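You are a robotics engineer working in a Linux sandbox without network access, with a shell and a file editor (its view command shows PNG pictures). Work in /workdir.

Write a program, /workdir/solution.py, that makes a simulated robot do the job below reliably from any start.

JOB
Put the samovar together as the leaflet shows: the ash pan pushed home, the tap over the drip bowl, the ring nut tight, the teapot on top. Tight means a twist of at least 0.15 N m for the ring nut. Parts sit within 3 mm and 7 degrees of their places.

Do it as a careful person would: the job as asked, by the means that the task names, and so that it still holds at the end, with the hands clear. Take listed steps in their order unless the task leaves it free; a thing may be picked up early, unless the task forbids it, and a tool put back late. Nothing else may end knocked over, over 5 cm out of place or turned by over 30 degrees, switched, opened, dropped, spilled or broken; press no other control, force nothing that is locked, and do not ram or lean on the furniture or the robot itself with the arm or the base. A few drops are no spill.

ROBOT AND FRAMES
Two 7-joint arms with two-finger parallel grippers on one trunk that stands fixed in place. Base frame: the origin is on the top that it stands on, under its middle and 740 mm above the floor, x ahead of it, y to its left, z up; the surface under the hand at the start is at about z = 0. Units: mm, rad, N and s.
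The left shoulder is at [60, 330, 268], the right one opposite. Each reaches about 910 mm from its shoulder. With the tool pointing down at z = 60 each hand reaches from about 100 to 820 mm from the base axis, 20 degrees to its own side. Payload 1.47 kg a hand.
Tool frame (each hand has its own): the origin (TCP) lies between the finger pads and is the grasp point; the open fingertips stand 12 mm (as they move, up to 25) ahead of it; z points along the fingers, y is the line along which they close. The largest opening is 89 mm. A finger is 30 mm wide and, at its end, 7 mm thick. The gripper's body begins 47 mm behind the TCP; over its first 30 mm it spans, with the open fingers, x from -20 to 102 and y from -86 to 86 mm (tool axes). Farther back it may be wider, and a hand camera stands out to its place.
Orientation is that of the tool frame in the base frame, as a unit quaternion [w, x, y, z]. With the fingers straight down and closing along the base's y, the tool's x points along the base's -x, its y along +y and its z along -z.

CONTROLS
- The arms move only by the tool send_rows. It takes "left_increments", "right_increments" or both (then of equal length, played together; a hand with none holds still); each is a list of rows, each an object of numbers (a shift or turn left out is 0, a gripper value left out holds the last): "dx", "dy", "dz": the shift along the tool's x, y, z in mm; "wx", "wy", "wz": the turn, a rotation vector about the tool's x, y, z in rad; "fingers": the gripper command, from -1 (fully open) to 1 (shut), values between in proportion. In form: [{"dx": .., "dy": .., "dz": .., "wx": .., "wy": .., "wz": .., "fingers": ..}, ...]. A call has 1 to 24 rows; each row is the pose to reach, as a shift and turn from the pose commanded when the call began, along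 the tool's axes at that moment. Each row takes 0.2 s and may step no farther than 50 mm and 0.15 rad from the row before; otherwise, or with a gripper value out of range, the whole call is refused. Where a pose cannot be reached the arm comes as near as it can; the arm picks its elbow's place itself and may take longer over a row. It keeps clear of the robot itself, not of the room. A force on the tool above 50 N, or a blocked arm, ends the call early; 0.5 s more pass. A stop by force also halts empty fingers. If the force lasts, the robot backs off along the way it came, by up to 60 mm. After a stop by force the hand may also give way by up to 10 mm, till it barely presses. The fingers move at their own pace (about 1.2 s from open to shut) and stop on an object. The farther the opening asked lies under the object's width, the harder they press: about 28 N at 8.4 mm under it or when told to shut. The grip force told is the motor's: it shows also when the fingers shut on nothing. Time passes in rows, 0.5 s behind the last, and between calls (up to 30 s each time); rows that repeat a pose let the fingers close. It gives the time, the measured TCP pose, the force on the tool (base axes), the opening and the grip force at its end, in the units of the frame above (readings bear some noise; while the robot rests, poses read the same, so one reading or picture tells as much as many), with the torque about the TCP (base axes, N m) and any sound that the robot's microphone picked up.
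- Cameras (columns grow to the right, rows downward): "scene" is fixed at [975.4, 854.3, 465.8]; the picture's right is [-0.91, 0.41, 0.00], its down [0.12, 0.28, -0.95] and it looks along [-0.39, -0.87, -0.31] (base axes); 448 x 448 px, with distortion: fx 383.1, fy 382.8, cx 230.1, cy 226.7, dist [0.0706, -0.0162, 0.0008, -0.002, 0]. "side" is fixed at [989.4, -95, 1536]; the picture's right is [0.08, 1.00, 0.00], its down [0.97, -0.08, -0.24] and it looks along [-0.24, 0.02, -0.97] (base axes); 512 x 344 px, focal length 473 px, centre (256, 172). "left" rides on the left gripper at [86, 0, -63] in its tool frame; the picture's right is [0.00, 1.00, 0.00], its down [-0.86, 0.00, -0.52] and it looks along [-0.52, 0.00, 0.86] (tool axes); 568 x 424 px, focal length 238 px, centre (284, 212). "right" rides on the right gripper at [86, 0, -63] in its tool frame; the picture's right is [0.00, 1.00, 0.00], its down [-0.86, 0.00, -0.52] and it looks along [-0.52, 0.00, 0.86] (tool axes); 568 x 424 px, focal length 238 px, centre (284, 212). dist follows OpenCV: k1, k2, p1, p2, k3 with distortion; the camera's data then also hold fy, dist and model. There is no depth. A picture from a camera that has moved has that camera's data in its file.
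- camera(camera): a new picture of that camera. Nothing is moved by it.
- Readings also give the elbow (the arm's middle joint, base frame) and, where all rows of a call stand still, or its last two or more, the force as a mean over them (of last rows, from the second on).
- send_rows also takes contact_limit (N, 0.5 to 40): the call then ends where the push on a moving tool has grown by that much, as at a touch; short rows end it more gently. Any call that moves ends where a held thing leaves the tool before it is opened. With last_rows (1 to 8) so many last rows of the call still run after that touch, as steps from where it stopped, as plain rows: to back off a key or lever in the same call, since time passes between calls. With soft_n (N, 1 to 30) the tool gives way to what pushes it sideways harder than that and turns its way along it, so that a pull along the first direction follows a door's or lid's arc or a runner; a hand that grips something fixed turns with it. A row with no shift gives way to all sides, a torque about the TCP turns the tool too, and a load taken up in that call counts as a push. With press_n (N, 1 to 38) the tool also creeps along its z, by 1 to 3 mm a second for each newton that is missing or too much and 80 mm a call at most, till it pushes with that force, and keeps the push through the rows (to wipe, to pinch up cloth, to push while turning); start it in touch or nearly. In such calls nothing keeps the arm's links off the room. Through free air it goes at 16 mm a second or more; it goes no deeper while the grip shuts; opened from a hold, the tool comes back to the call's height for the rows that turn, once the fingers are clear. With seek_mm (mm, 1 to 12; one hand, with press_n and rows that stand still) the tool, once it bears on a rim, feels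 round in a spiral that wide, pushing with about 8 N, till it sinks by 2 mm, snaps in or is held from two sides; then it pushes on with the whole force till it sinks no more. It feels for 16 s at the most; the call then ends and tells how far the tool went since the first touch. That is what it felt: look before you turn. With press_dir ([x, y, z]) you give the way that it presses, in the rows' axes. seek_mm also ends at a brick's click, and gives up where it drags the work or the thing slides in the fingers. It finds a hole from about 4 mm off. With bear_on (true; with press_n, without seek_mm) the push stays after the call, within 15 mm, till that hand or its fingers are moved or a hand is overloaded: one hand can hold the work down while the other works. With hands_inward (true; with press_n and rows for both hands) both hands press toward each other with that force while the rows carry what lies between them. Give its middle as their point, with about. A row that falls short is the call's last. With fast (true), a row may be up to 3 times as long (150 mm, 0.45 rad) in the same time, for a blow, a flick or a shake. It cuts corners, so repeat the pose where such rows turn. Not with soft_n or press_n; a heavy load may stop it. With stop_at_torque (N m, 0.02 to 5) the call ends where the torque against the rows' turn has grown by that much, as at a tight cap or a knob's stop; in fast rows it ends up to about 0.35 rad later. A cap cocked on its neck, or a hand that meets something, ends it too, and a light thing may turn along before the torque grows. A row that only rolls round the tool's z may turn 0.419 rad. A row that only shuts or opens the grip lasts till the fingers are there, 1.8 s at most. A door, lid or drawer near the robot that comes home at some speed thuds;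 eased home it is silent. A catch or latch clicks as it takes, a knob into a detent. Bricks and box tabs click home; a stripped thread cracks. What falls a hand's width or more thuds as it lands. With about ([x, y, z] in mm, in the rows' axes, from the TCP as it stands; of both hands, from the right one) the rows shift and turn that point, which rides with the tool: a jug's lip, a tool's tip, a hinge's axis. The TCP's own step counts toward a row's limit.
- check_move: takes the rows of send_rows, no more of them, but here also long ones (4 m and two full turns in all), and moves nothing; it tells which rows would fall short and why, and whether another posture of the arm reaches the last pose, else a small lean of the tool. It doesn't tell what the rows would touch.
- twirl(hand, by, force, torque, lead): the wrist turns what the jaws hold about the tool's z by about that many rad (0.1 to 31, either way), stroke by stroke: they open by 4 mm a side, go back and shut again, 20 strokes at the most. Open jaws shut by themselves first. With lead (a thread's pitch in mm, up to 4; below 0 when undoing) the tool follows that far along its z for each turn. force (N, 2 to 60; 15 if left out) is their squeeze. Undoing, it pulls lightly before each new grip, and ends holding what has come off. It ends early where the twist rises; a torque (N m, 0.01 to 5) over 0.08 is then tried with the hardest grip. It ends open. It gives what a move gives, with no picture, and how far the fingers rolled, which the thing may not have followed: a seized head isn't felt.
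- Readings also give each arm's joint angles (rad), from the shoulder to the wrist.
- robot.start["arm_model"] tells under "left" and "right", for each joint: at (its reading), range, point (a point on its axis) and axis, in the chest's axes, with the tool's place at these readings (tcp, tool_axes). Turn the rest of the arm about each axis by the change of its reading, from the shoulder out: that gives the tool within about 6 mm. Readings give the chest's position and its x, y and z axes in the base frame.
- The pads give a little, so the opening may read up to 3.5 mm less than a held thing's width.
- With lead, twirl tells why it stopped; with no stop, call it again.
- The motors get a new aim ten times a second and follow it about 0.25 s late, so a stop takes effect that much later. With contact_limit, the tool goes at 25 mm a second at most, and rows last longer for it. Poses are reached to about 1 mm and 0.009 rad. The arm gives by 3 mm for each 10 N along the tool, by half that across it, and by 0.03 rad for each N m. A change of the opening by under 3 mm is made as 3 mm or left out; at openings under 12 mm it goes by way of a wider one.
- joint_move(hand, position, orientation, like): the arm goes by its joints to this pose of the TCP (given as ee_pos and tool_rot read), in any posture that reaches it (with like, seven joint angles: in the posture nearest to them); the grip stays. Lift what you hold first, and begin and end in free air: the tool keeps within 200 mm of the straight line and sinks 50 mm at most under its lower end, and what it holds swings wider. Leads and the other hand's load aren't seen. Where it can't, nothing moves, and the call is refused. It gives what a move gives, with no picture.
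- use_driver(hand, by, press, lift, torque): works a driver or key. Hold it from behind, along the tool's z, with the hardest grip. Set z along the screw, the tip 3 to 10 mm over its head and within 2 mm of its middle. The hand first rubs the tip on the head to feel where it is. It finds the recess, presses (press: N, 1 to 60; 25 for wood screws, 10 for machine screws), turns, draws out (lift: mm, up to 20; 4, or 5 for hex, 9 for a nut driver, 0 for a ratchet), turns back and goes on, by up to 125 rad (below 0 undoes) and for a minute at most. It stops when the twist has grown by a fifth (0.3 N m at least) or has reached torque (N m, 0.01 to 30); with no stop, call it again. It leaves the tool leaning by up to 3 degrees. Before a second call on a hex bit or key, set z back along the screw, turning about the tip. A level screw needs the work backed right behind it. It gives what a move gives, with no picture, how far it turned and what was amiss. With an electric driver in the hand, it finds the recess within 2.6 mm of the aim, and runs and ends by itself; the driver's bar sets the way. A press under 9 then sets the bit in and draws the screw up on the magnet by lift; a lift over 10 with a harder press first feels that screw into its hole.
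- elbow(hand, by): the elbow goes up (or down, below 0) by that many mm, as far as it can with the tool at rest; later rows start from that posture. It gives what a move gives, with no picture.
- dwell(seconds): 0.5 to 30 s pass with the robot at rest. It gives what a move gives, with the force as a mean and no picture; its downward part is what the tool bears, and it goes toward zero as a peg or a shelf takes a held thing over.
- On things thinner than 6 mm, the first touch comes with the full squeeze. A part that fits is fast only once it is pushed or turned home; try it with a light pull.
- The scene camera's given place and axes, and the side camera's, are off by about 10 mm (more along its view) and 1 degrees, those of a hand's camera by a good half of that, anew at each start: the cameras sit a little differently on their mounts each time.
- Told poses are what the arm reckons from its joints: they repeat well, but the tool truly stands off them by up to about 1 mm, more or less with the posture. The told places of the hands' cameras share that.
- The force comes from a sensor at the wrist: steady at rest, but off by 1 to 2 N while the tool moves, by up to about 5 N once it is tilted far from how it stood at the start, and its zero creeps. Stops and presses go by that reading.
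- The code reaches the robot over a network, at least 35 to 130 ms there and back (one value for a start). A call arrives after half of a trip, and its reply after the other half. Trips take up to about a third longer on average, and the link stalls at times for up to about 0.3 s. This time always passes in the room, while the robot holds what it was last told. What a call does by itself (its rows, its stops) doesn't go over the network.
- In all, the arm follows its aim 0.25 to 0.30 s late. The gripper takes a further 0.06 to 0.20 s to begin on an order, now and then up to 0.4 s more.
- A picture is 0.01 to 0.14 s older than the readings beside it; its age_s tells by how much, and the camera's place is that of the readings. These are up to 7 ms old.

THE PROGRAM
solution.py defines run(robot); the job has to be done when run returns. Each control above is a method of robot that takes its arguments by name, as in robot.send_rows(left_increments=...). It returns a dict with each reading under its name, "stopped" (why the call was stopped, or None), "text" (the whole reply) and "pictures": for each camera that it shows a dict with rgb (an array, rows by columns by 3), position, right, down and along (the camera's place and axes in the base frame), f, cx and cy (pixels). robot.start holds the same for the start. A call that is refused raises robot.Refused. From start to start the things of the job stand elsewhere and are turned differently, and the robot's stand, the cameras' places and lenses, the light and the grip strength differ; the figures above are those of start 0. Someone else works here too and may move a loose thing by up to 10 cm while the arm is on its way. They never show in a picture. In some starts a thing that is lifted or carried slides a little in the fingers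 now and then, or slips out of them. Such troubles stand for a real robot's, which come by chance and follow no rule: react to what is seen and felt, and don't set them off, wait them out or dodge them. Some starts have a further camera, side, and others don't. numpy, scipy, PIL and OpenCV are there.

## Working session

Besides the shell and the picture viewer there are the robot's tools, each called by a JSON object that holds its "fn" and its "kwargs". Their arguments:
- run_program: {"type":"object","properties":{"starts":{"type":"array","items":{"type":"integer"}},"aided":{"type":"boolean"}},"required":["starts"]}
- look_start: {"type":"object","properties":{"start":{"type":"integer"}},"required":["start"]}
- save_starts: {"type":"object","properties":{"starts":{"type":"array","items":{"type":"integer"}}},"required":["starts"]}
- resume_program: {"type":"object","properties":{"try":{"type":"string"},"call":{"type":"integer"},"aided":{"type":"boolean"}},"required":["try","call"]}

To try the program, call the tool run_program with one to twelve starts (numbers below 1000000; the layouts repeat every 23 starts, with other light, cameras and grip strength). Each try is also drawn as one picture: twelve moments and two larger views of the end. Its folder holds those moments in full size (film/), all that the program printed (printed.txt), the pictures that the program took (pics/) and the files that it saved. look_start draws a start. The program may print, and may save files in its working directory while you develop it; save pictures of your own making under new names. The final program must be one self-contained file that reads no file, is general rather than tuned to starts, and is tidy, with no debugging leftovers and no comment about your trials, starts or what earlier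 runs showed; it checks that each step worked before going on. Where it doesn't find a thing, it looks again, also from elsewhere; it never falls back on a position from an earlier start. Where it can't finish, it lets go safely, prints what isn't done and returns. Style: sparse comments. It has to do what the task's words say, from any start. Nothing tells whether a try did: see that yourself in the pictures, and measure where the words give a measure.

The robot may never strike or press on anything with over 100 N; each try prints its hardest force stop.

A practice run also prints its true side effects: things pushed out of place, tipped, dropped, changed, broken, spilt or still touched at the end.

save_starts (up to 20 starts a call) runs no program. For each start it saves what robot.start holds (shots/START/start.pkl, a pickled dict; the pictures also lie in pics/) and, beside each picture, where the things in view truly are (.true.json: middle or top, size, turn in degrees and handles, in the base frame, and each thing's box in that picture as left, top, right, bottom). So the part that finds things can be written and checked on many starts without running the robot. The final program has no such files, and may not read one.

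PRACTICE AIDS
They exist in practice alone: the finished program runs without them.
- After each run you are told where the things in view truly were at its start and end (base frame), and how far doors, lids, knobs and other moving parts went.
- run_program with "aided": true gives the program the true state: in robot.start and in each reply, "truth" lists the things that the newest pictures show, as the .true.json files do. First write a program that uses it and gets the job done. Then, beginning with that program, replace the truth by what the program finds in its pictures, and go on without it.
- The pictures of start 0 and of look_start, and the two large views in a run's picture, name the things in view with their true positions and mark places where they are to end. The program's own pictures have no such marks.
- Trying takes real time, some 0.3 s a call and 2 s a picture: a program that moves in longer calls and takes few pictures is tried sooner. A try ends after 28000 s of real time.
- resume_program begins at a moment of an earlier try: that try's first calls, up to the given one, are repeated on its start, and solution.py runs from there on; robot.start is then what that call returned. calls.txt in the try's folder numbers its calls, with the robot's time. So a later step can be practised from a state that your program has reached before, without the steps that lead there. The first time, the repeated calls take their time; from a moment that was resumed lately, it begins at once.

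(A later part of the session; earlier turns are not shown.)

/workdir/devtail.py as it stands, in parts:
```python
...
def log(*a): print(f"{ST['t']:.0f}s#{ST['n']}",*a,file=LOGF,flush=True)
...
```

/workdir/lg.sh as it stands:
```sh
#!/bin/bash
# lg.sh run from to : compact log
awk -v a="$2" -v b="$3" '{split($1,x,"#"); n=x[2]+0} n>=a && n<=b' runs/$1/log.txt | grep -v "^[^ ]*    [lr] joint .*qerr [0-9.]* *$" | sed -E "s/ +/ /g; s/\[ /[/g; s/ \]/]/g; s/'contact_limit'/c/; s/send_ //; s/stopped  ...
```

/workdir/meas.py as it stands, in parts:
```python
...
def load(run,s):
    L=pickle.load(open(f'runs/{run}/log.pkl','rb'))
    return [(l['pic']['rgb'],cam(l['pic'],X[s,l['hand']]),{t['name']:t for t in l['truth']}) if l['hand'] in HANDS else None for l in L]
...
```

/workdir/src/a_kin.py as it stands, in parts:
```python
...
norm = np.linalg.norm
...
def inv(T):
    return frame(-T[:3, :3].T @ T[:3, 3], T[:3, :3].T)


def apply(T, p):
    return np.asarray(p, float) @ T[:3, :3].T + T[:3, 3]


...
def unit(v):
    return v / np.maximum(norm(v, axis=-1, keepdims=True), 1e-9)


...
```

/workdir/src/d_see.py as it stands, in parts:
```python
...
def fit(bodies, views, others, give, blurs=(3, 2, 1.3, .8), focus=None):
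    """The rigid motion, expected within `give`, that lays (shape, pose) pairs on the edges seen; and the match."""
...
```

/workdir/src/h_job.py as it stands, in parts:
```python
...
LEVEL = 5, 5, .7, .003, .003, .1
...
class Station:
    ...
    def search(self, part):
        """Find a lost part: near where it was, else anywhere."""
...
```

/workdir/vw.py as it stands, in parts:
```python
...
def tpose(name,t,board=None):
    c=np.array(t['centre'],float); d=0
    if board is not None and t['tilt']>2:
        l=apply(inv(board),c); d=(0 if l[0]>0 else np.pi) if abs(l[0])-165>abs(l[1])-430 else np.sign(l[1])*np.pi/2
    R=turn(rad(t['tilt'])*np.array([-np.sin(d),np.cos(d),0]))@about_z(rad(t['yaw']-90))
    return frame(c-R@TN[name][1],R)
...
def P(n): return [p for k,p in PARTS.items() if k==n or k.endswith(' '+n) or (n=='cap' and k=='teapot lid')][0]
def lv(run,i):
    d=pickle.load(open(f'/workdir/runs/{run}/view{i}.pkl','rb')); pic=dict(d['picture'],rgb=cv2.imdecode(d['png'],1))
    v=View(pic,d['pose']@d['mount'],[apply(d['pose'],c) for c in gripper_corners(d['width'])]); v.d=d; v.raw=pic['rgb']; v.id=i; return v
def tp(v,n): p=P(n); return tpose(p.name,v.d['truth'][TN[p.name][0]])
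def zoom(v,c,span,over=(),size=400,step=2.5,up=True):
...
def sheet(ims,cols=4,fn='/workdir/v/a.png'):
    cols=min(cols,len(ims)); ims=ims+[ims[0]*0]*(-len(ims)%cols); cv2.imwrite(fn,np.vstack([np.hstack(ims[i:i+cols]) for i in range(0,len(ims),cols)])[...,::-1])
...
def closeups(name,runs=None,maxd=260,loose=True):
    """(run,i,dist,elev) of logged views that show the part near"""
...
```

```bash
cd /workdir; ./lg.sh 010_start2070 20 75 200; for r in 2071 2073 2075 2077 2079 2080 2084 2088 2089 2090 2092; do echo $r; tail -1 runs/010_start$r/log.txt | cut -c1-600; done
```

```text
49s#35 found board [579.5 -74.6 -1.4] yaw 0 tilt 0 
49s#35 found leaflet [281.8 -313.9 1.4] yaw 5 tilt 0 err [-3.1 -0.2 0.9] tilt 0.4/0 yaw -0.3
49s#35 found base [549.2 -74.4 12.5] yaw 0 tilt 0 err [-1.3 1.3 0.4] tilt 0.2/0 yaw 0.4
49s#35 found ash pan [594.8 70.3 12.7] yaw 0 tilt 0 err [-0.3 0. 0.7] tilt 0.0/0 yaw 0.2
49s#35 found drip bowl [730.5 218.6 12.2] yaw -7 tilt 0 err [0.5 0.6 0.2] tilt 0.0/0
49s#35 found sealing ring [744. -178.4 11.4] yaw -4 tilt 26 err [-1.2 1.7 -1.] tilt 25.7/24
49s#35 found tank [489.8 -289. 11.5] yaw 0 tilt 0 err [-0.2 1.1 -0.5] tilt 0.1/0 yaw 0.2
49s#35 found tap key [705.2 -462.5 12.3] yaw 110 tilt 0 err [0.2 2.5 0.3] tilt 0.0/0 yaw 2.3
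49s#35 found tank lid [433.1 291.4 12.3] yaw 172 tilt 0 err [0.1 0.5 0.3] tilt 0.0/0 yaw -0.5
49s#35 found ring nut [752.6 -409. 10.1] yaw -10 tilt 19 err [-0.4 3. 0.5] tilt 19.3/19
49s#35 found crown [511.3 -455.6 12.3] yaw -1 tilt 0 err [0.3 2.4 0.3] tilt 0.0/0
49s#35 found teapot [431.7 124.8 12.1] yaw -179 tilt 0 err [-0.3 0.8 0.1] tilt 0.0/0 yaw 0.0
49s#35 found infuser [734.9 129.3 12.5] yaw -5 tilt 0 err [-0.1 0.3 0.5] tilt 0.0/0
49s#35 found teapot lid [621.2 184. 12.3] yaw -0 tilt 0 err [0.2 -0. -0.2] tilt 0.0/0
49s#35 mount ash pan 
49s#35 fetch ash pan 
81s#36 inspect ash pan left 
93s#40 settle ash pan [16, 17] m=0.65 [595.4 70.2 12.6] err [0.4 -0.1 0.6] tilt 0.0/0 yaw 0.1
101s#42 l [0 0 0] at [595.1 148.9 118.9] F [0.4 0. -0.2] w 34.3 0.1 
101s#43 settle ash pan [16, 17, 18] m=0.66 [595.3 70.2 13.] err [0.3 -0.1 1.] tilt 0.1/0 yaw -0.0
101s#43 fit ash pan [18] m=0.75 [594.9 69.9 12.7] err [-0.1 -0.5 0.9] tilt 0.5/0 yaw -0.4
101s#43 grasp ash pan left 
114s#44 l [0.6 0.6 35.] {c: 8} at [595.5 143.9 84.5] F [0. 0. -0.4] w 34.3 0.2 
116s#45 l [-0.5 -0.2 34.8] {c: 6} at [595.3 138.1 49.6] F [0.1 0. -0.3] w 34.3 0.1 
119s#46 l [0 0 0] at [595.6 138.1 49.8] F [0.4 0. 0.] w 15.7 26.0 
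121s#47 l [-2.3 0.1 -14.8] at [595.4 138.2 64.8] F [0.1 -0.1 -1.2] w 15.7 26.4 
122s#48 l [-7. 0.2 -44.4] at [595.6 138. 110.5] F [0.1 -0.1 -1.2] w 15.7 26.2 
122s#49 fit ash pan [19] m=0.67 [595.6 70.4 73.7] err [0.4 -0.1 0.9] tilt 1.1/0 yaw -0.3
122s#49 insert left 
128s#51 l [-0.4 0.3 -0.4] {c: 8} at [548.7 65. 78.6] F [0.5 -0.1 -0.9] w 15.7 26.2 
128s#52 fit ash pan [20] m=0.70 [548.8 -3.2 42.2] err [0.7 0.5 1.2] tilt 0.2/1 yaw -0.3
128s#52 sight m=0.49 [1.5 -2.5 0.1] yaw -0.0 err [0.3 -1.2 0.5] tilt 0.2/0 yaw 0.4
136s#53 l [1. 1.9 14.3] {c: 8} at [550.2 64.7 64.2] F [0.4 -0.2 -1.] w 15.7 26.8 
136s#54 fit ash pan [21] m=0.61 [550.9 -3.8 28.2] err [0.2 -0. 1.2] tilt 1.9/1 yaw -0.6
136s#54 sight m=0.43 [-0.4 -1.4 -0.] yaw -0.2 err [-1.9 -0.2 0.4] tilt 0.2/0 yaw 0.2
136s#54 feed left 
138s#55 l [1.2 -1.2 5.9] {c: 5} at [549.2 64.1 58.3] F [0.1 0.3 -0.3] w 15.7 26.8 
143s#56 l [-69.7 -0.4 11.8] {c: 6} at [549.6 62.1 58.1] F [-0.1 -0.2 -0.8] w 15.7 26.1 STOP2 the force on the tool cha 
145s#57 l [2.2 -1.3 -0.8] at [547.5 65.1 58.8] F [0.4 -0.2 -1.4] w 15.7 26.2 
145s#58 fit ash pan [22] m=0.69 [547. -3.4 21.9] err [2.1 -0.9 1.] tilt 1.5/2 yaw 2.0
145s#58 sight m=0.43 [1.8 -3.1 0.1] yaw 0.0 err [0.6 -1.7 0.5] tilt 0.2/0 yaw 0.4
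157s#59 l [-2.7 3. 0.8] {c: 5} at [550.4 61.9 58.6] F [0.1 -0.1 -1.3] w 15.7 26.0 
158s#60 l [-70.3 0.3 12.1] {c: 6} at [551.4 60.3 58.4] F [0. -0.1 -1.1] w 15.7 27.1 STOP2 the force on the tool cha 
159s#61 l [1.2 -1.5 -0.7] at [549.1 61.8 59.1] F [0.1 0.1 -1.1] w 15.7 26.4 
159s#62 fit ash pan [23] m=0.68 [548.6 -6.5 22.9] err [4.3 -0.8 0.9] tilt 1.1/1 yaw 4.9
159s#62 sight m=0.42 [1.6 -2.9 0.1] yaw -0.0 err [0.3 -1.5 0.5] tilt 0.2/0 yaw 0.4
169s#63 l [0.3 2.7 0.9] {c: 5} at [551.9 61.8 58.] F [0.2 -0.4 -1.3] w 15.7 26.5 
171s#64 l [-70.5 -1.1 11.7] {c: 6} at [552.4 59. 58.3] F [0.3 -0.2 -0.9] w 15.7 26.6 STOP2 the force on the tool cha 
173s#65 l [2.3 -1.3 -0.7] at [550.9 61. 58.7] F [0.1 -0.5 -0.8] w 15.7 27.0 
173s#66 fit ash pan [24] m=0.64 [549.5 -6.4 22.5] err [5.6 0.3 0.6] tilt 0.2/2 yaw 6.7
173s#66 sight m=0.37 [0.8 -2.5 0.1] yaw -0.1 err [-0.6 -1.2 0.5] tilt 0.2/0 yaw 0.3
186s#67 l [1.5 -2.4 0.4] {c: 5} at [547.9 62.2 57.7] F [0.4 -0.1 -1.2] w 15.7 26.3 
190s#68 l [-69.9 0.3 12.2] {c: 6} at [549.5 58.4 57.6] F [0.6 -0.4 -1.1] w 15.0 26.9 STOP2 the force on the tool cha 
192s#69 l [3.6 -1.7 -1.5] at [545.9 61.4 58.2] F [0.4 -0.2 -1.3] w 15.0 26.7 
192s#70 fit ash pan [25] m=0.63 [545.5 -5.4 22.8] err [7.2 -0.7 0.8] tilt 1.0/2 yaw 9.8
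192s#70 sight m=0.41 [1.5 -2.9 0.1] yaw -0.0 err [1.2 -1.6 0.5] tilt 0.2/0 yaw 0.4
202s#71 l [-2.7 4.4 1.] {c: 5} at [550.8 59.6 58.] F [0.2 -0.3 -1.] w 15.0 26.7 
204s#72 l [-71.2 -1.7 12.3] {c: 6} at [551.3 57.1 57.7] F [0.4 -0.1 -1.] w 15.7 26.4 STOP2 the force on the tool cha 
206s#73 l [1.1 -1.5 -0.8] at [549.5 58.1 58.7] F [0.1 -0.3 -1.] w 15.7 25.9 
206s#74 fit ash pan [26] m=0.65 [548.4 -9. 23.5] err [9.4 -1.1 1.3] tilt 0.7/3 yaw 12.1
206s#74 sight m=0.38 [1.4 -2.9 0.1] yaw -0.0 err [1.1 -1.6 0.5] tilt 0.2/0 yaw 0.4
220s#75 l [4. 2.4 -0.] {c: 5} at [552.1 62.2 58.6] F [0.1 -0.8 0.1] w 15.7 26.2 
2071
695s#107    l send_ [ 0.2 -0.   0. ] {'contact_limit': 8} at [549.7  13.5  75. ] F [-0.1 -0.6 -0.8] w 15.7 25.8   
2073
1430s#451 END ['252:the grip missed the ring nut', '256:the ring nut is not where it was', '260:no clear way for the arm', '281:the ring nut slipped out']
2075
1341s#455 END ['49:no clear way for the arm', '245:the ring nut has moved', '253:the ring nut has moved', '261:the ring nut has moved', '335:the teapot is not where it was', '425:the teapot lid has moved']
2077
1445s#590 END ['174:the drip bowl will not go in', '197:the drip bowl slipped out', '280:the samovar tank cannot be put with this grip', '387:the ring nut is not where it was', '479:the teapot slipped out']
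2079
863s#196 END ['137:the fingers met something at the samovar tank', '146:the fingers met something at the samovar tank', '155:the fingers met something at the samovar tank', '188:the arm was stopped on its way', '189:the arm was stopped on its way', '190:the arm was stopped on its way', '191:the arm was stopped on its way', '192:the arm was stopped on its way', '193:the arm was stopped on its way', '194:the arm was stopped on its way', '195:the arm was stopped on its way']
2080
1201s#401 END None
2084
933s#223 END ['74:no clear way for the arm', '94:no clear way for the arm', '114:no clear way for the arm', '134:no clear way for the arm', '154:no clear way for the arm', '174:no clear way for the arm', '194:no clear way for the arm', '214:no clear way for the arm']
2088
1539s#580 END ['52:the samovar base slipped out', '397:the ring nut slipped out']
2089
616s#114 set_down right (real 13096 cpu 1339)
2090
1331s#425 END ['98:the drip bowl has moved', '230:the tank lid slipped out']
2092
1340s#449 END ['73:the drip bowl has moved', '315:the teapot slipped out', '336:the teapot has shifted in the fingers']
```

```bash
cd /workdir; export OMP_NUM_THREADS=1 OPENBLAS_NUM_THREADS=1; cat > t.py <<'E'
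from vw import *
ims=[]
for i in (21,22,26):
    v=lv('010_start2070',i); b=tp(v,'base'); p=tp(v,'pan')
    print(v.d['truth']['ash pan'],v.d['truth']['samovar base'])
    c=apply(b,(0,45,25))
    ims+=[zoom(v,c,150,size=400),zoom(v,c,150,[(P('base').shape,b),(P('pan').shape,p)],size=400)]
sheet([ims[k] for k in (0,2,4,1,3,5)],3)
E
python3 t.py
```

```text
{'name': 'ash pan', 'centre': [550.0, 13.0, 44.0], 'size': [99.0, 68.0, 34.0], 'yaw': 91.0, 'tilt': 1, 'foot_top_z': [26.0, 62.0]} {'name': 'samovar base', 'centre': [593.0, -75.0, 140.0], 'size': [140.0, 195.0, 256.0], 'yaw': 90.0, 'tilt': 0, 'foot_top_z': [12.0, 268.0]}
{'name': 'ash pan', 'centre': [545.0, 14.0, 38.0], 'size': [99.0, 68.0, 34.0], 'yaw': 89.0, 'tilt': 2, 'foot_top_z': [20.0, 57.0]} {'name': 'samovar base', 'centre': [593.0, -75.0, 140.0], 'size': [140.0, 195.0, 256.0], 'yaw': 90.0, 'tilt': 0, 'foot_top_z': [12.0, 268.0]}
{'name': 'ash pan', 'centre': [539.0, 9.0, 39.0], 'size': [99.0, 68.0, 34.0], 'yaw': 78.0, 'tilt': 3, 'foot_top_z': [20.0, 58.0]} {'name': 'samovar base', 'centre': [592.0, -75.0, 140.0], 'size': [140.0, 195.0, 256.0], 'yaw': 90.0, 'tilt': 0, 'foot_top_z': [12.0, 268.0]}
```

View /workdir/v/a.png

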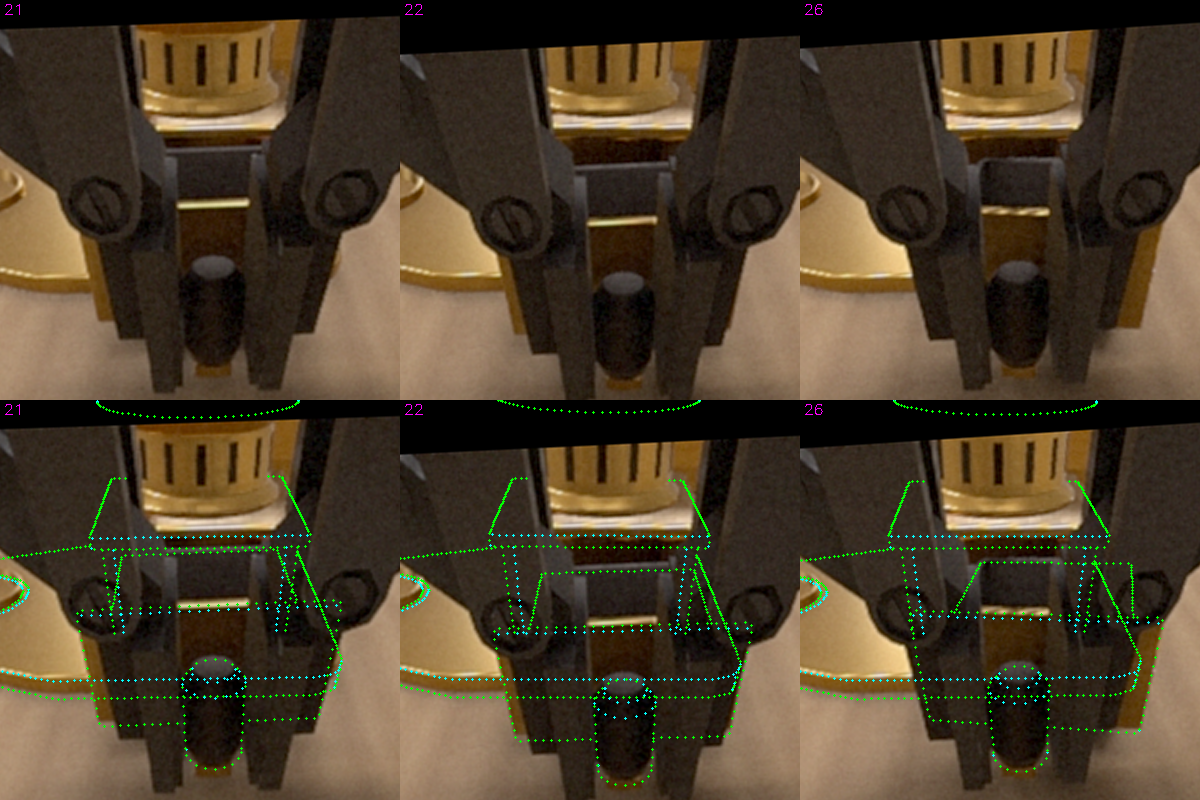

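```bash
cd /workdir; export OMP_NUM_THREADS=1 OPENBLAS_NUM_THREADS=1; for r in runs/008* runs/009* runs/010*; do echo "== $r"; awk '/mount ash pan/{p=1} /mount drip bowl/{p=0} p' $r/log.txt | grep -A2 -E "^[^ ]* feed" | grep -E "send_" | sed -E "s/ +/ /g" | cut -c1-130 | head -2;  awk '/mount ash pan/{p=1} /mount drip bowl/{p=0} p' $r/log.txt | grep -E "MEASURED" | sed -E "s/ +/ /g" | head -1; done 2>&1 | cut -c1-170
```

```text
== runs/008_start1016
== runs/008_start1027
== runs/008_start1030
== runs/009_start1012
== runs/009_start1013
== runs/009_start1014
== runs/009_start1017
== runs/009_start1019
== runs/009_start1021
== runs/009_start1023
== runs/009_start1026
== runs/009_start1031
== runs/009_start1033
== runs/010_start2070
138s#55 l send_ [ 1.2 -1.2 5.9] {'contact_limit': 5} at [549.2 64.1 58.3] F [ 0.1 0.3 -0.3] w 15.7 26.8 
143s#56 l send_ [-69.7 -0.4 11.8] {'contact_limit': 6} at [549.6 62.1 58.1] F [-0.1 -0.2 -0.8] w 15.7 26.1 stopped in row 2 (left 
838s#178 MEASURED ash pan True [1.2 0.5 0.2] ang 0.7 true [0.5 0.7 0.5] 0 err [ 0.9 -0.7 0.5] tilt 0.0/0 yaw -0.0
== runs/010_start2071
== runs/010_start2073
144s#55 l send_ [0.3 0. 5.6] {'contact_limit': 5} at [551.1 1.9 55.7] F [-0.2 -0.4 -0.9] w 15.5 28.5 
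149s#56 l send_ [-70.8 -0.8 5.8] {'contact_limit': 6} at [551.9 -66.5 55.2] F [ 0.3 -0.1 -0.7] w 15.5 28.3 stopped in row 9 (left 
180s#65 MEASURED ash pan True [-0.3 0.6 0.3] ang 0.6 true [0.2 0. 0.5] 0 err [ 0.2 -1. -0.4] tilt 0.0/0 yaw 0.4
== runs/010_start2075
208s#76 l send_ [ 0.9 -0.7 5.6] {'contact_limit': 5} at [548.7 312.8 58.4] F [ 0.1 0.4 -0.7] w 15.6 25.4 
212s#77 l send_ [-70.3 0. 11.3] {'contact_limit': 6} at [550.2 245.4 57.8] F [-0.3 1.5 -0.3] w 15.6 26.0 stopped in row 9 (left ha
251s#85 MEASURED ash pan True [0.3 0.2 0. ] ang 0.4 true [ 1.2 -0. 0.5] 0 err [-0.4 -0.7 -0.1] tilt 0.0/0 yaw -0.2
== runs/010_start2077
285s#57 l send_ [0.2 0.2 5.5] {'contact_limit': 5} at [548.8 12.8 56.2] F [-0.5 0.5 -0.7] w 15.7 27.6 
294s#58 l send_ [-71.2 -0.3 5.5] {'contact_limit': 6} at [549.5 -56. 55.5] F [-0.8 1.1 0.3] w 15.7 28.0 stopped in row 9 (left han
375s#67 MEASURED ash pan True [-1.3 -0.2 0.3] ang 1.3 true [-0.8 0. 0.5] 0 err [-2.5 -1.2 -0.1] tilt 0.0/0 yaw -0.9
== runs/010_start2079
189s#57 r send_ [0.8 0.3 5.6] {'contact_limit': 5} at [550.1 -36. 58.8] F [ 0.4 -0.2 0.1] w 15.6 27.8 
193s#58 r send_ [-71.1 -1. 11.6] {'contact_limit': 6} at [ 550.7 -105.2 58. ] F [ 1. 4.1 -1. ] w 15.6 27.8 
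258s#66 MEASURED ash pan True [-0.4 0.2 0.2] ang 0.2 true [-0.8 -0. 0.5] 0 err [ 0.3 -0.9 -0.2] tilt 0.0/0 yaw -0.2
== runs/010_start2080
224s#56 r send_ [ 1.9 -0.3 5.8] {'contact_limit': 5} at [501.4 -41.5 59.8] F [ 0.2 -0.6 -0.8] w 15.6 25.9 
229s#57 r send_ [-66.2 17.6 18. ] {'contact_limit': 6} at [ 500.4 -110. 59.6] F [ 1.4 2.4 -1.7] w 15.6 25.6 
310s#65 MEASURED ash pan True [-0.8 0.4 -0.2] ang 0.1 true [-1.8 0. 0.5] 0 err [ 1.1 -0.8 -0.1] tilt 0.0/0 yaw -0.1
== runs/010_start2084
== runs/010_start2088
779s#198 r send_ [ 0.6 -0.7 5.9] {'contact_limit': 5} at [ 603.6 -314.7 59.2] F [ 0.1 0.6 -0.9] w 15.6 27.1 
783s#199 r send_ [-68.7 0.1 19.4] {'contact_limit': 6} at [ 638.7 -255.4 57.9] F [-3.7 -2.3 0.2] w 15.6 26.8 
802s#207 MEASURED ash pan True [ 1. -0.7 0. ] ang 0.0 true [ 0.7 -0.1 0.5] 0 err [-0.1 2.1 -0.1] tilt 0.0/0 yaw -0.1
== runs/010_start2089
== runs/010_start2090
248s#81 l send_ [0.4 0.1 5.8] {'contact_limit': 5} at [441.2 78.9 56.6] F [-0.1 -0.3 -1.8] w 15.7 27.3 
252s#82 l send_ [-70.4 0.3 5.3] {'contact_limit': 6} at [439.8 11.3 56.3] F [ 0.3 0.4 -1.6] w 15.7 27.4 stopped in row 9 (left han
324s#91 MEASURED ash pan True [0.6 0. 0.1] ang 0.4 true [ 0.9 -0.7 0.5] 0 err [-0.5 -0.4 -0.2] tilt 0.1/0 yaw 0.3
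== runs/010_start2092
195s#55 r send_ [ 1.4 -2.6 6.2] {'contact_limit': 5} at [552.1 17.8 57.9] F [ 0.3 0.5 -0.8] w 15.7 27.7 
200s#56 r send_ [-68.1 0.8 19.9] {'contact_limit': 6} at [554.1 -49.4 58. ] F [ 1.5 6. -2. ] w 15.7 27.9 
285s#65 MEASURED ash pan True [-0.1 -0.1 0. ] ang 0.1 true [ 0.5 -0.3 0.5] 0 err [-0.5 -0.7 -1. ] tilt 0.0/0 yaw -0.3
```

```bash
cd /workdir; export OMP_NUM_THREADS=1 OPENBLAS_NUM_THREADS=1; cat > t.py <<'E'
from vw import *
out=[]
for r in sorted(glob.glob('runs/009*')+glob.glob('runs/010*')):
    r=os.path.basename(r)
    for i in range(0,40):
        f=f'/workdir/runs/{r}/view{i}.pkl'
        if not os.path.exists(f): break
        d=pickle.load(open(f,'rb')); T=d['truth'] or {}
        if 'samovar base' not in T or d['load']: continue
        b=tpose('samovar base',T['samovar base']); C=d['pose']@d['mount']
        if 'ash pan' in T and norm(tpose('ash pan',T['ash pan'])[:3,3]-b[:3,3])<110: continue
        e=apply(inv(b),C[:3,3])-(0,36,25); c=apply(inv(C),apply(b,(0,36,25)))
        if c[2]>0 and abs(c[0])<c[2] and -.8*c[2]<c[1]<.3*c[2] and unit(e)[1]>.4: out.append((round(norm(e)),r,i,unit(e).round(2)))
out.sort(key=lambda x:x[0]); print(*out[:12],sep='\n')
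ims=[]
for _,r,i,_ in out[:6]:
    v=lv(r,i); b=tp(v,'base'); c=apply(b,(0,36,25))
    ims+=[zoom(v,c,120,size=400)]
sheet(ims,3)
E
python3 t.py
```

```text
(207, '010_start2071', 16, array([0.4, 0.5, 0.8]))
(209, '010_start2070', 35, array([-0. ,  0.4,  0.9]))
(218, '010_start2080', 18, array([-0.5,  0.7,  0.6]))
(222, '010_start2075', 17, array([-0.1,  0.6,  0.8]))
(226, '010_start2071', 17, array([-0.1,  0.7,  0.7]))
(230, '010_start2073', 17, array([-0.1,  0.6,  0.8]))
(238, '010_start2090', 24, array([0.2, 0.6, 0.8]))
(239, '010_start2092', 17, array([-0.1,  0.7,  0.7]))
(242, '010_start2077', 17, array([-0.1,  0.7,  0.8]))
(243, '010_start2080', 16, array([0.3, 0.5, 0.8]))
(245, '010_start2080', 17, array([-0.2,  0.7,  0.7]))
(247, '010_start2070', 17, array([-0.1,  0.7,  0.7]))
```

View /workdir/v/a.png

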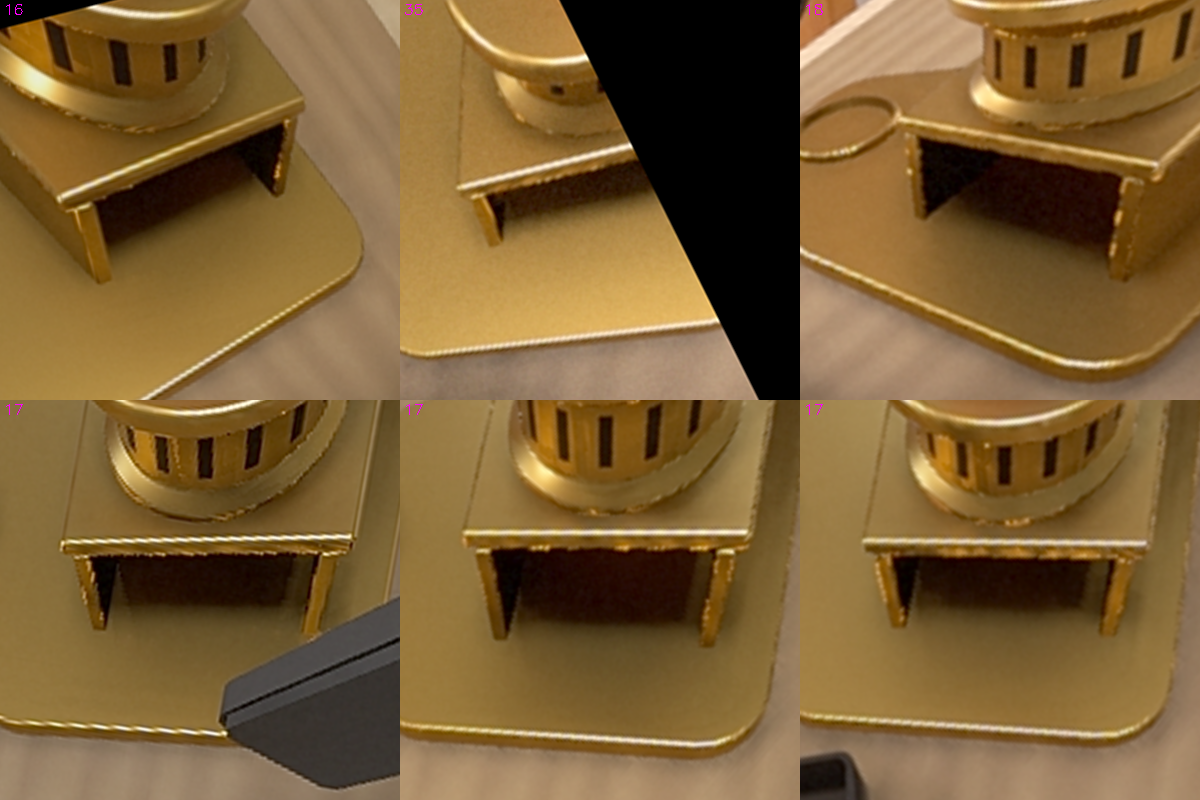

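```bash
cd /workdir; export OMP_NUM_THREADS=1 OPENBLAS_NUM_THREADS=1; cat dimfit.py | head -50; cat > t.py <<'E'
from vw import *
c=closeups('pan',sorted(glob.glob('runs/010*')))
c.sort(key=lambda x:x[2]); print(c[:20])
ims=[]
for r,i,_,_ in [x for x in c if x[2]>170][:6]:
    v=lv(r,i); p=P('pan'); T=v.d['poses']['ash pan']; M,m=fit([(p.shape,T)],[v],[],LEVEL); T=M@T
    ims+=[zoom(v,apply(T,(0,10,20)),120,[(p.shape,T)],size=400,step=5)]
sheet(ims,3)
E
python3 t.py
```

```text
exec(open('meas.py').read().replace("__name__=='__main__'","False")); exec(open('src/d_see.py').read())
def boxc(x0,x1,y0,y1,z0,z1): return np.array([[x,y,z] for x in(x0,x1) for y in(y0,y1) for z in(z0,z1)],float)
MOUNT=frame([86.35,0,-63.2],about_y(-0.5437)@about_z(np.pi/2))
def mk(run,s):
    out=[]
    for l in pickle.load(open(f'runs/{run}/log.pkl','rb')):
        if l['hand'] not in HANDS: out.append(None); continue
        tool=cam(l['pic'],np.zeros(6))@inv(MOUNT)
        cover=[apply(tool,b*[1,m,1]) for m in(1,-1) for b in(boxc(-16,17,44,53,-30,12),boxc(-14,11,44,62,-45,-8),boxc(-14,11,30,86,-60,-38))]
        out.append(View(l['pic'],cam(l['pic'],X[s,l['hand']]),cover))
    return out
W=mk('005_start0',0)+mk('004_start17',17)
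SETS=dict(teapot=[(12,13),(52,53,54)],lid=[(14,0,1),(55,56)],cap=[(15,16),(57,58)],infuser=[(17,18)],bowl=[(19,20),(59,60)],pan=[(21,22),(61,62,63)],base=[(23,24,25,26,38,39)],
  tank=[(27,28),(70,71,72)],crown=[(29,30),(73,74)],nut=[(31,32),(75,76)],ring=[(33,34),(77,78)],key=[(79,80)])
def start(n,ids):
    t=V[ids[0]][2][NAMES[n]]; sh=build(n,D[n]); vs=[W[i] for i in ids]
    if t['tilt']<2: return fit(sh,truth_pose(n,t),vs,give=(3,3,.3,.002,.002,.02))[0]
    return max((fit(sh,truth_pose(n,t,a),vs) for a in np.arange(8)*np.pi/4),key=lambda z:z[1])[0]
def score(sh,Ts,sets,b):
    f=t=0
    for T,ids in zip(Ts,sets):
        for i in ids:
            p,ta,w=W[i].outline(sh,T)
            if len(p): f+=w@W[i].edges(apply(T,p),ta@T[:3,:3].T,b)[2]; t+=w.sum()
    return f,t
if __name__=='__main__':
  Lathe.surface0=Lathe.surface; Prism.surface0=Prism.surface
  Lathe.surface=lambda s,st:s.surface0(15); Prism.surface=lambda s,st:s.surface0(15)
  for n in sys.argv[1:]:
    sets=SETS[n]; Ts=[start(n,ids) for ids in sets]; d=dict(D[n]); d0=dict(d)
    for b,st in((2,1),(1.4,1),(1,.5),(.9,.25)):
        def val(d):
            f,t=score(build(n,d),Ts,sets,b); return f-.3*t-.25*sum((d[k]-d0[k])**2 for k in d)
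        best=val(d)
        for k in d:
            for sg in(1,-1):
                moved=False
                while True:
                    e=dict(d); e[k]+=sg*st; v=val(e)
                    if v>best+.3: best,d,moved=v,e,True
                    else: break
                if moved: break
        sh=build(n,d)
        R=[fit(sh,T,[W[i] for i in ids],give=(3,3,.3,.002,.002,.02) if tilt_of(T)<.05 else (5,5,5,.1,.1,.1),blurs=(1.3,.8)) for T,ids in zip(Ts,sets)]; Ts=[r[0] for r in R]
    print(n,{k:v for k,v in d.items()},[round(r[1],2) for r in R])
    for T,ids in zip(Ts,sets):
        t=V[ids[0]][2][NAMES[n]]; print('   centre in part',apply(inv(T),t['centre']),'tilt',np.degrees(tilt_of(T)).round(1),t['tilt'],'yaw',np.degrees(yaw_of(T)).round(1),t['yaw']-90)
    pickle.dump((d,Ts),open(f'v/dim_{n}.pkl','wb'))
[('010_start2088', 64, 135, 71), ('010_start2088', 63, 151, 72), ('010_start2073', 29, 156, 56), ('010_start2088', 46, 166, 70), ('010_start2073', 28, 169, 58), ('010_start2077', 37, 175, 68), ('010_start2092', 31, 176, 54), ('010_start2077', 31, 187, 47), ('010_start2090', 40, 188, 57), ('010_start2070', 60, 189, 45), ('010_start2075', 37, 191, 44), ('010_start2092', 33, 194, 59), ('010_start2089', 24, 197, 55), ('010_start2089', 30, 197, 44), ('010_start2089', 35, 197, 44), ('010_start2089', 23, 198, 70), ('010_start2089', 25, 198, 41), ('010_start2077', 30, 199, 58), ('010_start2089', 28, 199, 70), ('010_start2089', 29, 199, 68)]
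```

View /workdir/v/a.png

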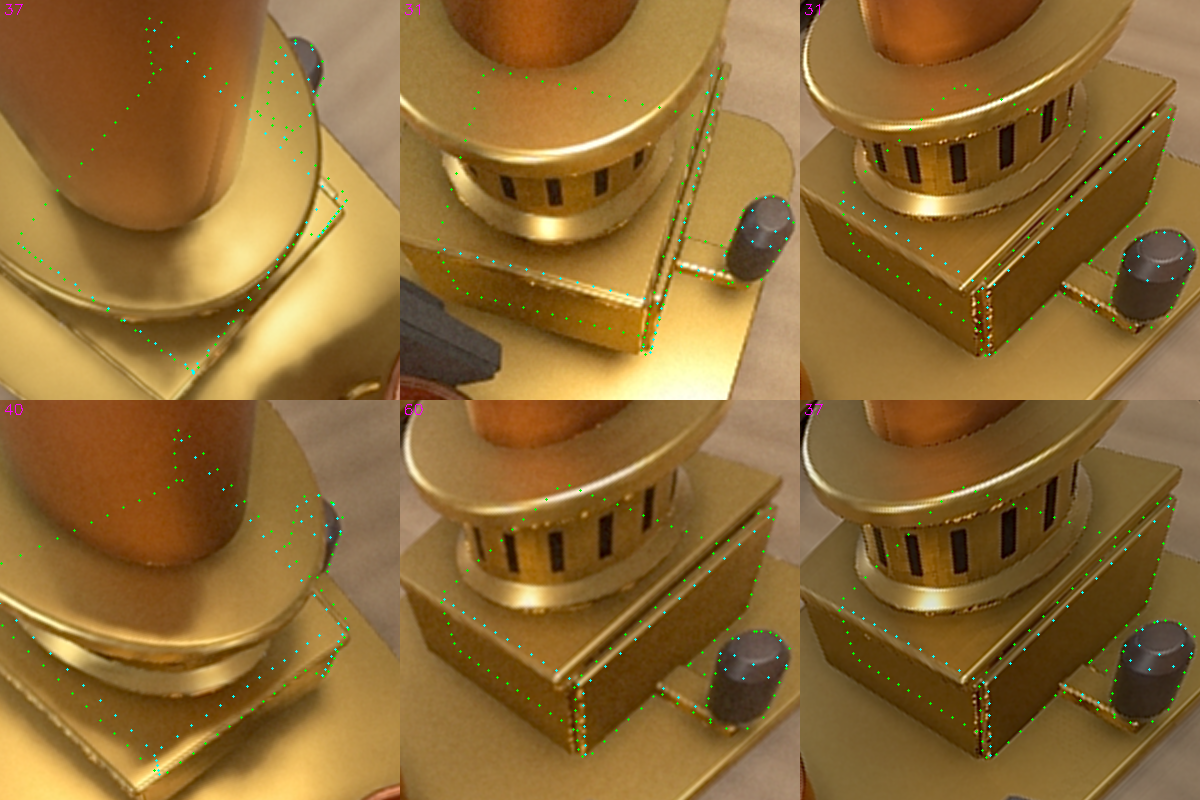

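```bash
cd /workdir; export OMP_NUM_THREADS=1 OPENBLAS_NUM_THREADS=1; cat > t.py <<'E'
from vw import *
ims=[]
for r,i in [('010_start2070',16),('010_start2070',17),('010_start2073',16),('010_start2077',17),('010_start2080',16),('010_start2092',17)]:
    v=lv(r,i); p=P('pan'); T=v.d['poses']['ash pan']; M,m=fit([(p.shape,T)],[lv(r,16),lv(r,17)],[],LEVEL); T=M@T
    ims+=[zoom(v,apply(T,(0,10,20)),120,[(p.shape,T)],size=400,step=5)]
sheet(ims,3)
E
python3 t.py
```

```text
(no output)
```

View /workdir/v/a.png

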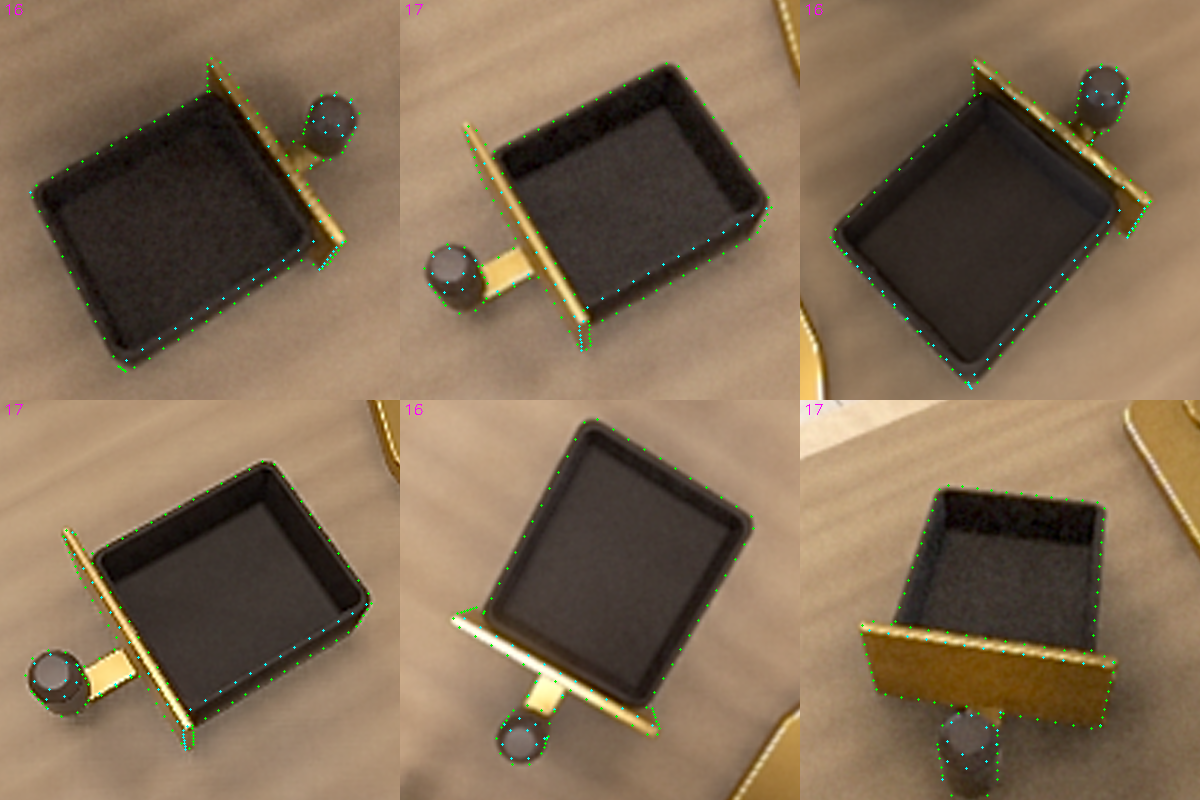

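```bash
cd /workdir; cp solution.py /tmp/solution_run010.py; sed -n 50,58p runs/010_start2073/calls.txt | cut -c1-150; cat > solution.py <<'E'
import numpy as np
from scipy.spatial.transform import Rotation
np.set_printoptions(precision=1,suppress=True)
def run(robot):
    r=robot.start; w,x,y,z=r['left_tool_rot']; R=Rotation.from_quat([x,y,z,w]).as_matrix(); p0=np.array(r['left_ee_pos']); S=dict(p=p0)
    def mv(d,pace,**o):
        s=R.T@(p0+d-S['p']); n=int(np.linalg.norm(s)/pace)+1
        rows=[dict(zip(('dx','dy','dz'),(s*(k+1)/n).tolist())) for k in range(n)]
        r=robot.send_rows(left_increments=rows+rows[-1:],**o); S['p']=np.array(r['left_ee_pos']); return r
    def truth():
        T={t['name']:t for t in robot.camera(camera='left')['truth']}; t=T['ash pan']; return t['centre'],t['yaw'],t['tilt'],t['foot_top_z'],T['samovar base']['centre']
    print(p0,truth())
    for dx,dz in [(0,0),(0,2),(0,4),(0,6),(0,8),(0,-1),(0,-2),(1,2),(2,2),(3,2),(-1,2),(-2,2),(-3,2),(4,2),(-4,2),(0,2)]:
        mv(np.array([dx,2,dz]),5); a=S['p']-p0
        r=mv(np.array([dx,-9,dz]),1.2,contact_limit=2.5); b=S['p']-p0
        mv(np.array([dx,2,dz]),5)
        print(dx,dz,a,b,r['left_force'],(r['stopped'] or '')[:18],truth() if r['stopped'] else '')
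E
```

```text
50 123.9 s joint_move
51 125.1 s send_rows
52 125.3 s camera
53 141.1 s send_rows
54 142.2 s camera
55 144.4 s send_rows
56 148.6 s send_rows
57 150.2 s send_rows
58 151.8 s send_rows
```

{"fn": "resume_program", "kwargs": {"try": "010_start2073", "call": 55, "aided": true}}

```text
start 2073: the program ran to its end; ended at 222 s after 56 calls; force stops 0; side effects: sv pan is still touched; picture: runs/011_start2073/film.png
truly, at the start (base frame, mm): samovar base middle [594.0, -135.0, 140.0], turned 90.0 degrees; ash pan middle [605.0, 6.0, 29.0], turned 104.0 degrees; drip bowl middle [738.0, 43.0, 28.0], turned 66.0 degrees; sealing ring middle [671.0, -268.0, 16.0], turned 11.0 degrees; samovar tank middle [514.0, -350.0, 71.0], turned 90.0 degrees; tap key middle [726.0, -115.0, 38.0], turned -66.0 degrees; tank lid middle [489.0, 268.0, 27.0], turned 69.0 degrees; samovar crown middle [535.0, -603.0, 20.0], turned -71.0 degrees; small teapot middle [482.0, 51.0, 45.0], turned 90.0 degrees; tea infuser middle [653.0, 202.0, 35.0], turned 6.0 degrees; teapot lid middle [761.0, 208.0, 28.0], turned 161.0 degrees; ring nut middle [741.0, -421.0, 21.0], turned 66.0 degrees; turkish delight box middle [286.0, 160.0, 11.0], turned -174.0 degrees; dried mint box middle [280.0, 260.0, 9.0], turned 175.0 degrees; samovar leaflet middle [255.0, -368.0, 133.0], turned 95.0 degrees; fruit leather pack middle [155.0, 180.0, 9.0], turned 172.0 degrees
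truly, at the end (base frame, mm): samovar base middle [594.0, -135.0, 140.0], turned 90.0 degrees; ash pan middle [552.0, -45.0, 42.0], turned 90.0 degrees; drip bowl middle [738.0, 43.0, 28.0], turned 66.0 degrees; sealing ring middle [671.0, -268.0, 16.0], turned 11.0 degrees; samovar tank middle [514.0, -350.0, 71.0], turned 90.0 degrees; tap key middle [726.0, -115.0, 38.0], turned -66.0 degrees; tank lid middle [489.0, 268.0, 27.0], turned 69.0 degrees; samovar crown middle [535.0, -603.0, 20.0], turned -71.0 degrees; small teapot middle [482.0, 51.0, 45.0], turned 90.0 degrees; tea infuser middle [653.0, 202.0, 35.0], turned 6.0 degrees; teapot lid middle [761.0, 208.0, 28.0], turned 161.0 degrees; ring nut middle [741.0, -421.0, 21.0], turned 66.0 degrees; samovar board middle [582.0, -135.0, 14.0], turned 90.0 degrees; turkish delight box middle [286.0, 160.0, 11.0], turned -174.0 degrees; dried mint box middle [280.0, 260.0, 9.0], turned 175.0 degrees; fruit leather pack middle [155.0, 180.0, 9.0], turned 172.0 degrees
[551.2   2.   55.6] ([551.0, -48.0, 38.0], 90.0, 1, [20.0, 55.0], [594.0, -135.0, 140.0])
0 0 [-0.2  2.  -0.4] [-0.2 -8.5  0.6] [0.1, -0.2, -1.0]  
0 2 [0.  2.4 1.7] [ 0.1 -8.5  2.4] [0.1, -0.1, -1.2]  
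0 4 [0.8 2.2 4.1] [-0.4 -9.1  3.5] [0.1, -0.2, -1.0]  
0 6 [0.4 1.4 6.3] [-0.5 -8.3  5.1] [0.0, -0.1, -1.1]  
0 8 [-0.5  2.4  8.6] [ 0.7 -2.   7.6] [0.1, 0.0, -1.1] stopped in row 7 ( ([550.0, -46.0, 46.0], 90.0, 1, [29.0, 64.0], [594.0, -135.0, 140.0])
0 -1 [-0.1  2.2 -0.9] [ 0.  -6.6 -1.6] [0.2, -0.3, -0.8] stopped in row 10  ([551.0, -46.0, 38.0], 90.0, 2, [20.0, 57.0], [594.0, -135.0, 140.0])
0 -2 [ 1.   2.2 -2. ] [ 0.1 -9.1 -2.8] [0.0, 0.4, -0.2]  
1 2 [1.  2.4 2.7] [ 0.5 -8.8  0.7] [0.2, -0.1, -1.0]  
2 2 [1.4 2.3 1.9] [ 2.1 -1.7  0.8] [0.5, 0.3, -1.3] stopped in row 7 ( ([554.0, -46.0, 42.0], 91.0, 3, [23.0, 62.0], [594.0, -135.0, 140.0])
3 2 [3.3 1.6 1.7] [ 3.  -1.7  1.5] [-0.1, 0.3, -1.4] stopped in row 6 ( ([555.0, -46.0, 42.0], 91.0, 3, [22.0, 61.0], [594.0, -135.0, 140.0])
-1 2 [-1.   1.8  1.9] [-0.7 -8.4  2.1] [0.3, -0.3, -1.0]  
-2 2 [-1.6  1.5  2.4] [-1.8 -8.5  2. ] [0.3, -0.4, -1.1]  
-3 2 [-2.4  2.1  1.5] [-3.4 -1.3  2.2] [0.3, 0.1, -1.1] stopped in row 6 ( ([549.0, -46.0, 42.0], 91.0, 2, [22.0, 61.0], [594.0, -135.0, 140.0])
4 2 [3.9 2.4 1.5] [ 4.1 -1.9  1.5] [0.5, 0.7, -1.4] stopped in row 8 ( ([555.0, -46.0, 41.0], 91.0, 2, [22.0, 61.0], [594.0, -135.0, 140.0])
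-4 2 [-4.3  2.3  1.7] [-3.7 -1.5  1.6] [0.3, -0.1, -0.7] stopped in row 6 ( ([548.0, -45.0, 41.0], 90.0, 2, [22.0, 60.0], [594.0, -135.0, 140.0])
0 2 [0.4 2.2 2.1] [-0.8 -9.3  1.1] [0.3, -0.6, -1.3]
```

```bash
cd /workdir; cp /tmp/solution_run010.py solution.py; cat > t.py <<'E'
import re,glob,collections,numpy as np
np.set_printoptions(precision=1,suppress=True)
D=collections.defaultdict(list)
for f in sorted(glob.glob('runs/010*/log.txt')):
    part=None; S=None
    for l in open(f):
        w=l.split(None,1)[1]
        if w.startswith('fetch'): part=w[6:w.index('(')].strip()
        if w.startswith('insert'): S=[]; feeds=0
        if w.startswith('sight') and S is not None and len(S)<2:
            m=float(w[8:12]); v=np.array(re.search(r'\[(.*?)\]',w).group(1).split(),float); S.append((m,v))
            if len(S)==2: D[part].append(f"{f[16:18]}:{S[0][0]*100:.0f},{S[1][0]*100:.0f} d={np.linalg.norm((S[1][1]-S[0][1])[:2]):.1f} c={np.linalg.norm(S[1][1][:2]):.1f}")
for p,v in D.items(): print(p,' | '.join(v))
E
python3 t.py
```

```text
ash pan 70:49,43 d=2.2 c=1.5 | 70:55,52 d=0.2 c=3.7 | 73:53,55 d=0.4 c=2.3 | 75:50,50 d=0.6 c=1.4 | 77:54,54 d=0.2 c=1.8 | 79:44,51 d=0.1 c=0.9 | 80:58,50 d=0.1 c=0.7 | 88:43,45 d=0.1 c=0.7 | 90:51,55 d=0.1 c=1.3 | 92:48,44 d=1.7 c=0.6
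drip bowl 70:48,51 d=0.3 c=1.1 | 73:49,47 d=1.3 c=2.5 | 75:46,46 d=0.3 c=0.7 | 77:49,49 d=1.6 c=2.0 | 77:48,50 d=0.3 c=1.3 | 79:46,52 d=0.2 c=1.1 | 80:47,44 d=0.4 c=0.1 | 88:56,56 d=0.1 c=2.1 | 90:43,44 d=1.2 c=1.4 | 92:53,56 d=0.4 c=2.3
sealing ring 70:43,49 d=1.9 c=2.7 | 73:47,43 d=0.2 c=2.6 | 75:44,50 d=0.9 c=1.7 | 77:42,42 d=1.4 c=0.7 | 79:49,55 d=0.2 c=2.2 | 80:41,35 d=2.3 c=1.2 | 88:45,40 d=0.4 c=2.5 | 90:57,47 d=2.3 c=1.4 | 92:60,51 d=0.3 c=0.3
samovar tank 73:44,49 d=0.3 c=0.5 | 75:37,53 d=2.8 c=1.3 | 77:42,39 d=0.4 c=1.5 | 79:41,40 d=3.0 c=1.7 | 80:36,39 d=3.0 c=2.9 | 88:32,47 d=3.0 c=1.8 | 90:40,44 d=2.7 c=1.0 | 92:12,52 d=0.3 c=0.3
tap key 73:46,44 d=0.4 c=1.4 | 75:52,54 d=0.3 c=1.1 | 77:45,44 d=0.6 c=1.1 | 80:47,46 d=0.3 c=0.4 | 88:47,46 d=0.9 c=1.0 | 90:45,41 d=0.4 c=1.3 | 92:50,47 d=0.3 c=1.9
tank lid 73:58,58 d=0.2 c=1.8 | 75:55,50 d=0.3 c=0.6 | 77:61,62 d=0.6 c=0.7 | 80:50,53 d=1.1 c=2.2 | 88:50,48 d=0.3 c=1.0 | 90:56,57 d=0.6 c=1.0 | 92:51,49 d=0.5 c=1.6
ring nut 73:60,52 d=0.2 c=0.5 | 75:51,51 d=0.2 c=1.2 | 77:52,49 d=0.4 c=1.8 | 80:51,46 d=0.6 c=0.4 | 88:54,51 d=0.3 c=0.6 | 90:53,50 d=1.2 c=1.3 | 92:51,49 d=0.4 c=1.1
crown 73:50,53 d=0.4 c=0.8 | 75:61,62 d=0.4 c=0.2 | 77:53,55 d=0.1 c=0.1 | 80:52,53 d=0.4 c=0.1 | 88:57,57 d=0.2 c=0.1 | 90:53,52 d=0.3 c=1.3 | 92:49,47 d=0.4 c=0.1
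teapot 73:53,55 d=0.5 c=0.7 | 75:0,0 d=0.0 c=0.0 | 77:0,0 d=0.0 c=0.0 | 80:0,0 d=0.0 c=0.0 | 88:48,48 d=0.5 c=0.9 | 90:0,0 d=0.0 c=0.0 | 92:59,57 d=0.2 c=0.6
infuser 73:54,52 d=1.0 c=1.2 | 75:51,50 d=0.2 c=0.4 | 77:52,48 d=2.4 c=2.2 | 80:54,51 d=0.3 c=1.2 | 88:55,54 d=0.2 c=0.3 | 90:53,55 d=0.1 c=0.2 | 92:49,49 d=0.8 c=1.0
teapot lid 73:67,64 d=0.2 c=0.9 | 75:66,63 d=0.4 c=0.4 | 77:62,64 d=0.6 c=0.4 | 80:56,58 d=0.3 c=0.3 | 88:51,58 d=0.3 c=0.7 | 90:62,58 d=0.4 c=0.4 | 92:58,54 d=0.4 c=1.5
```

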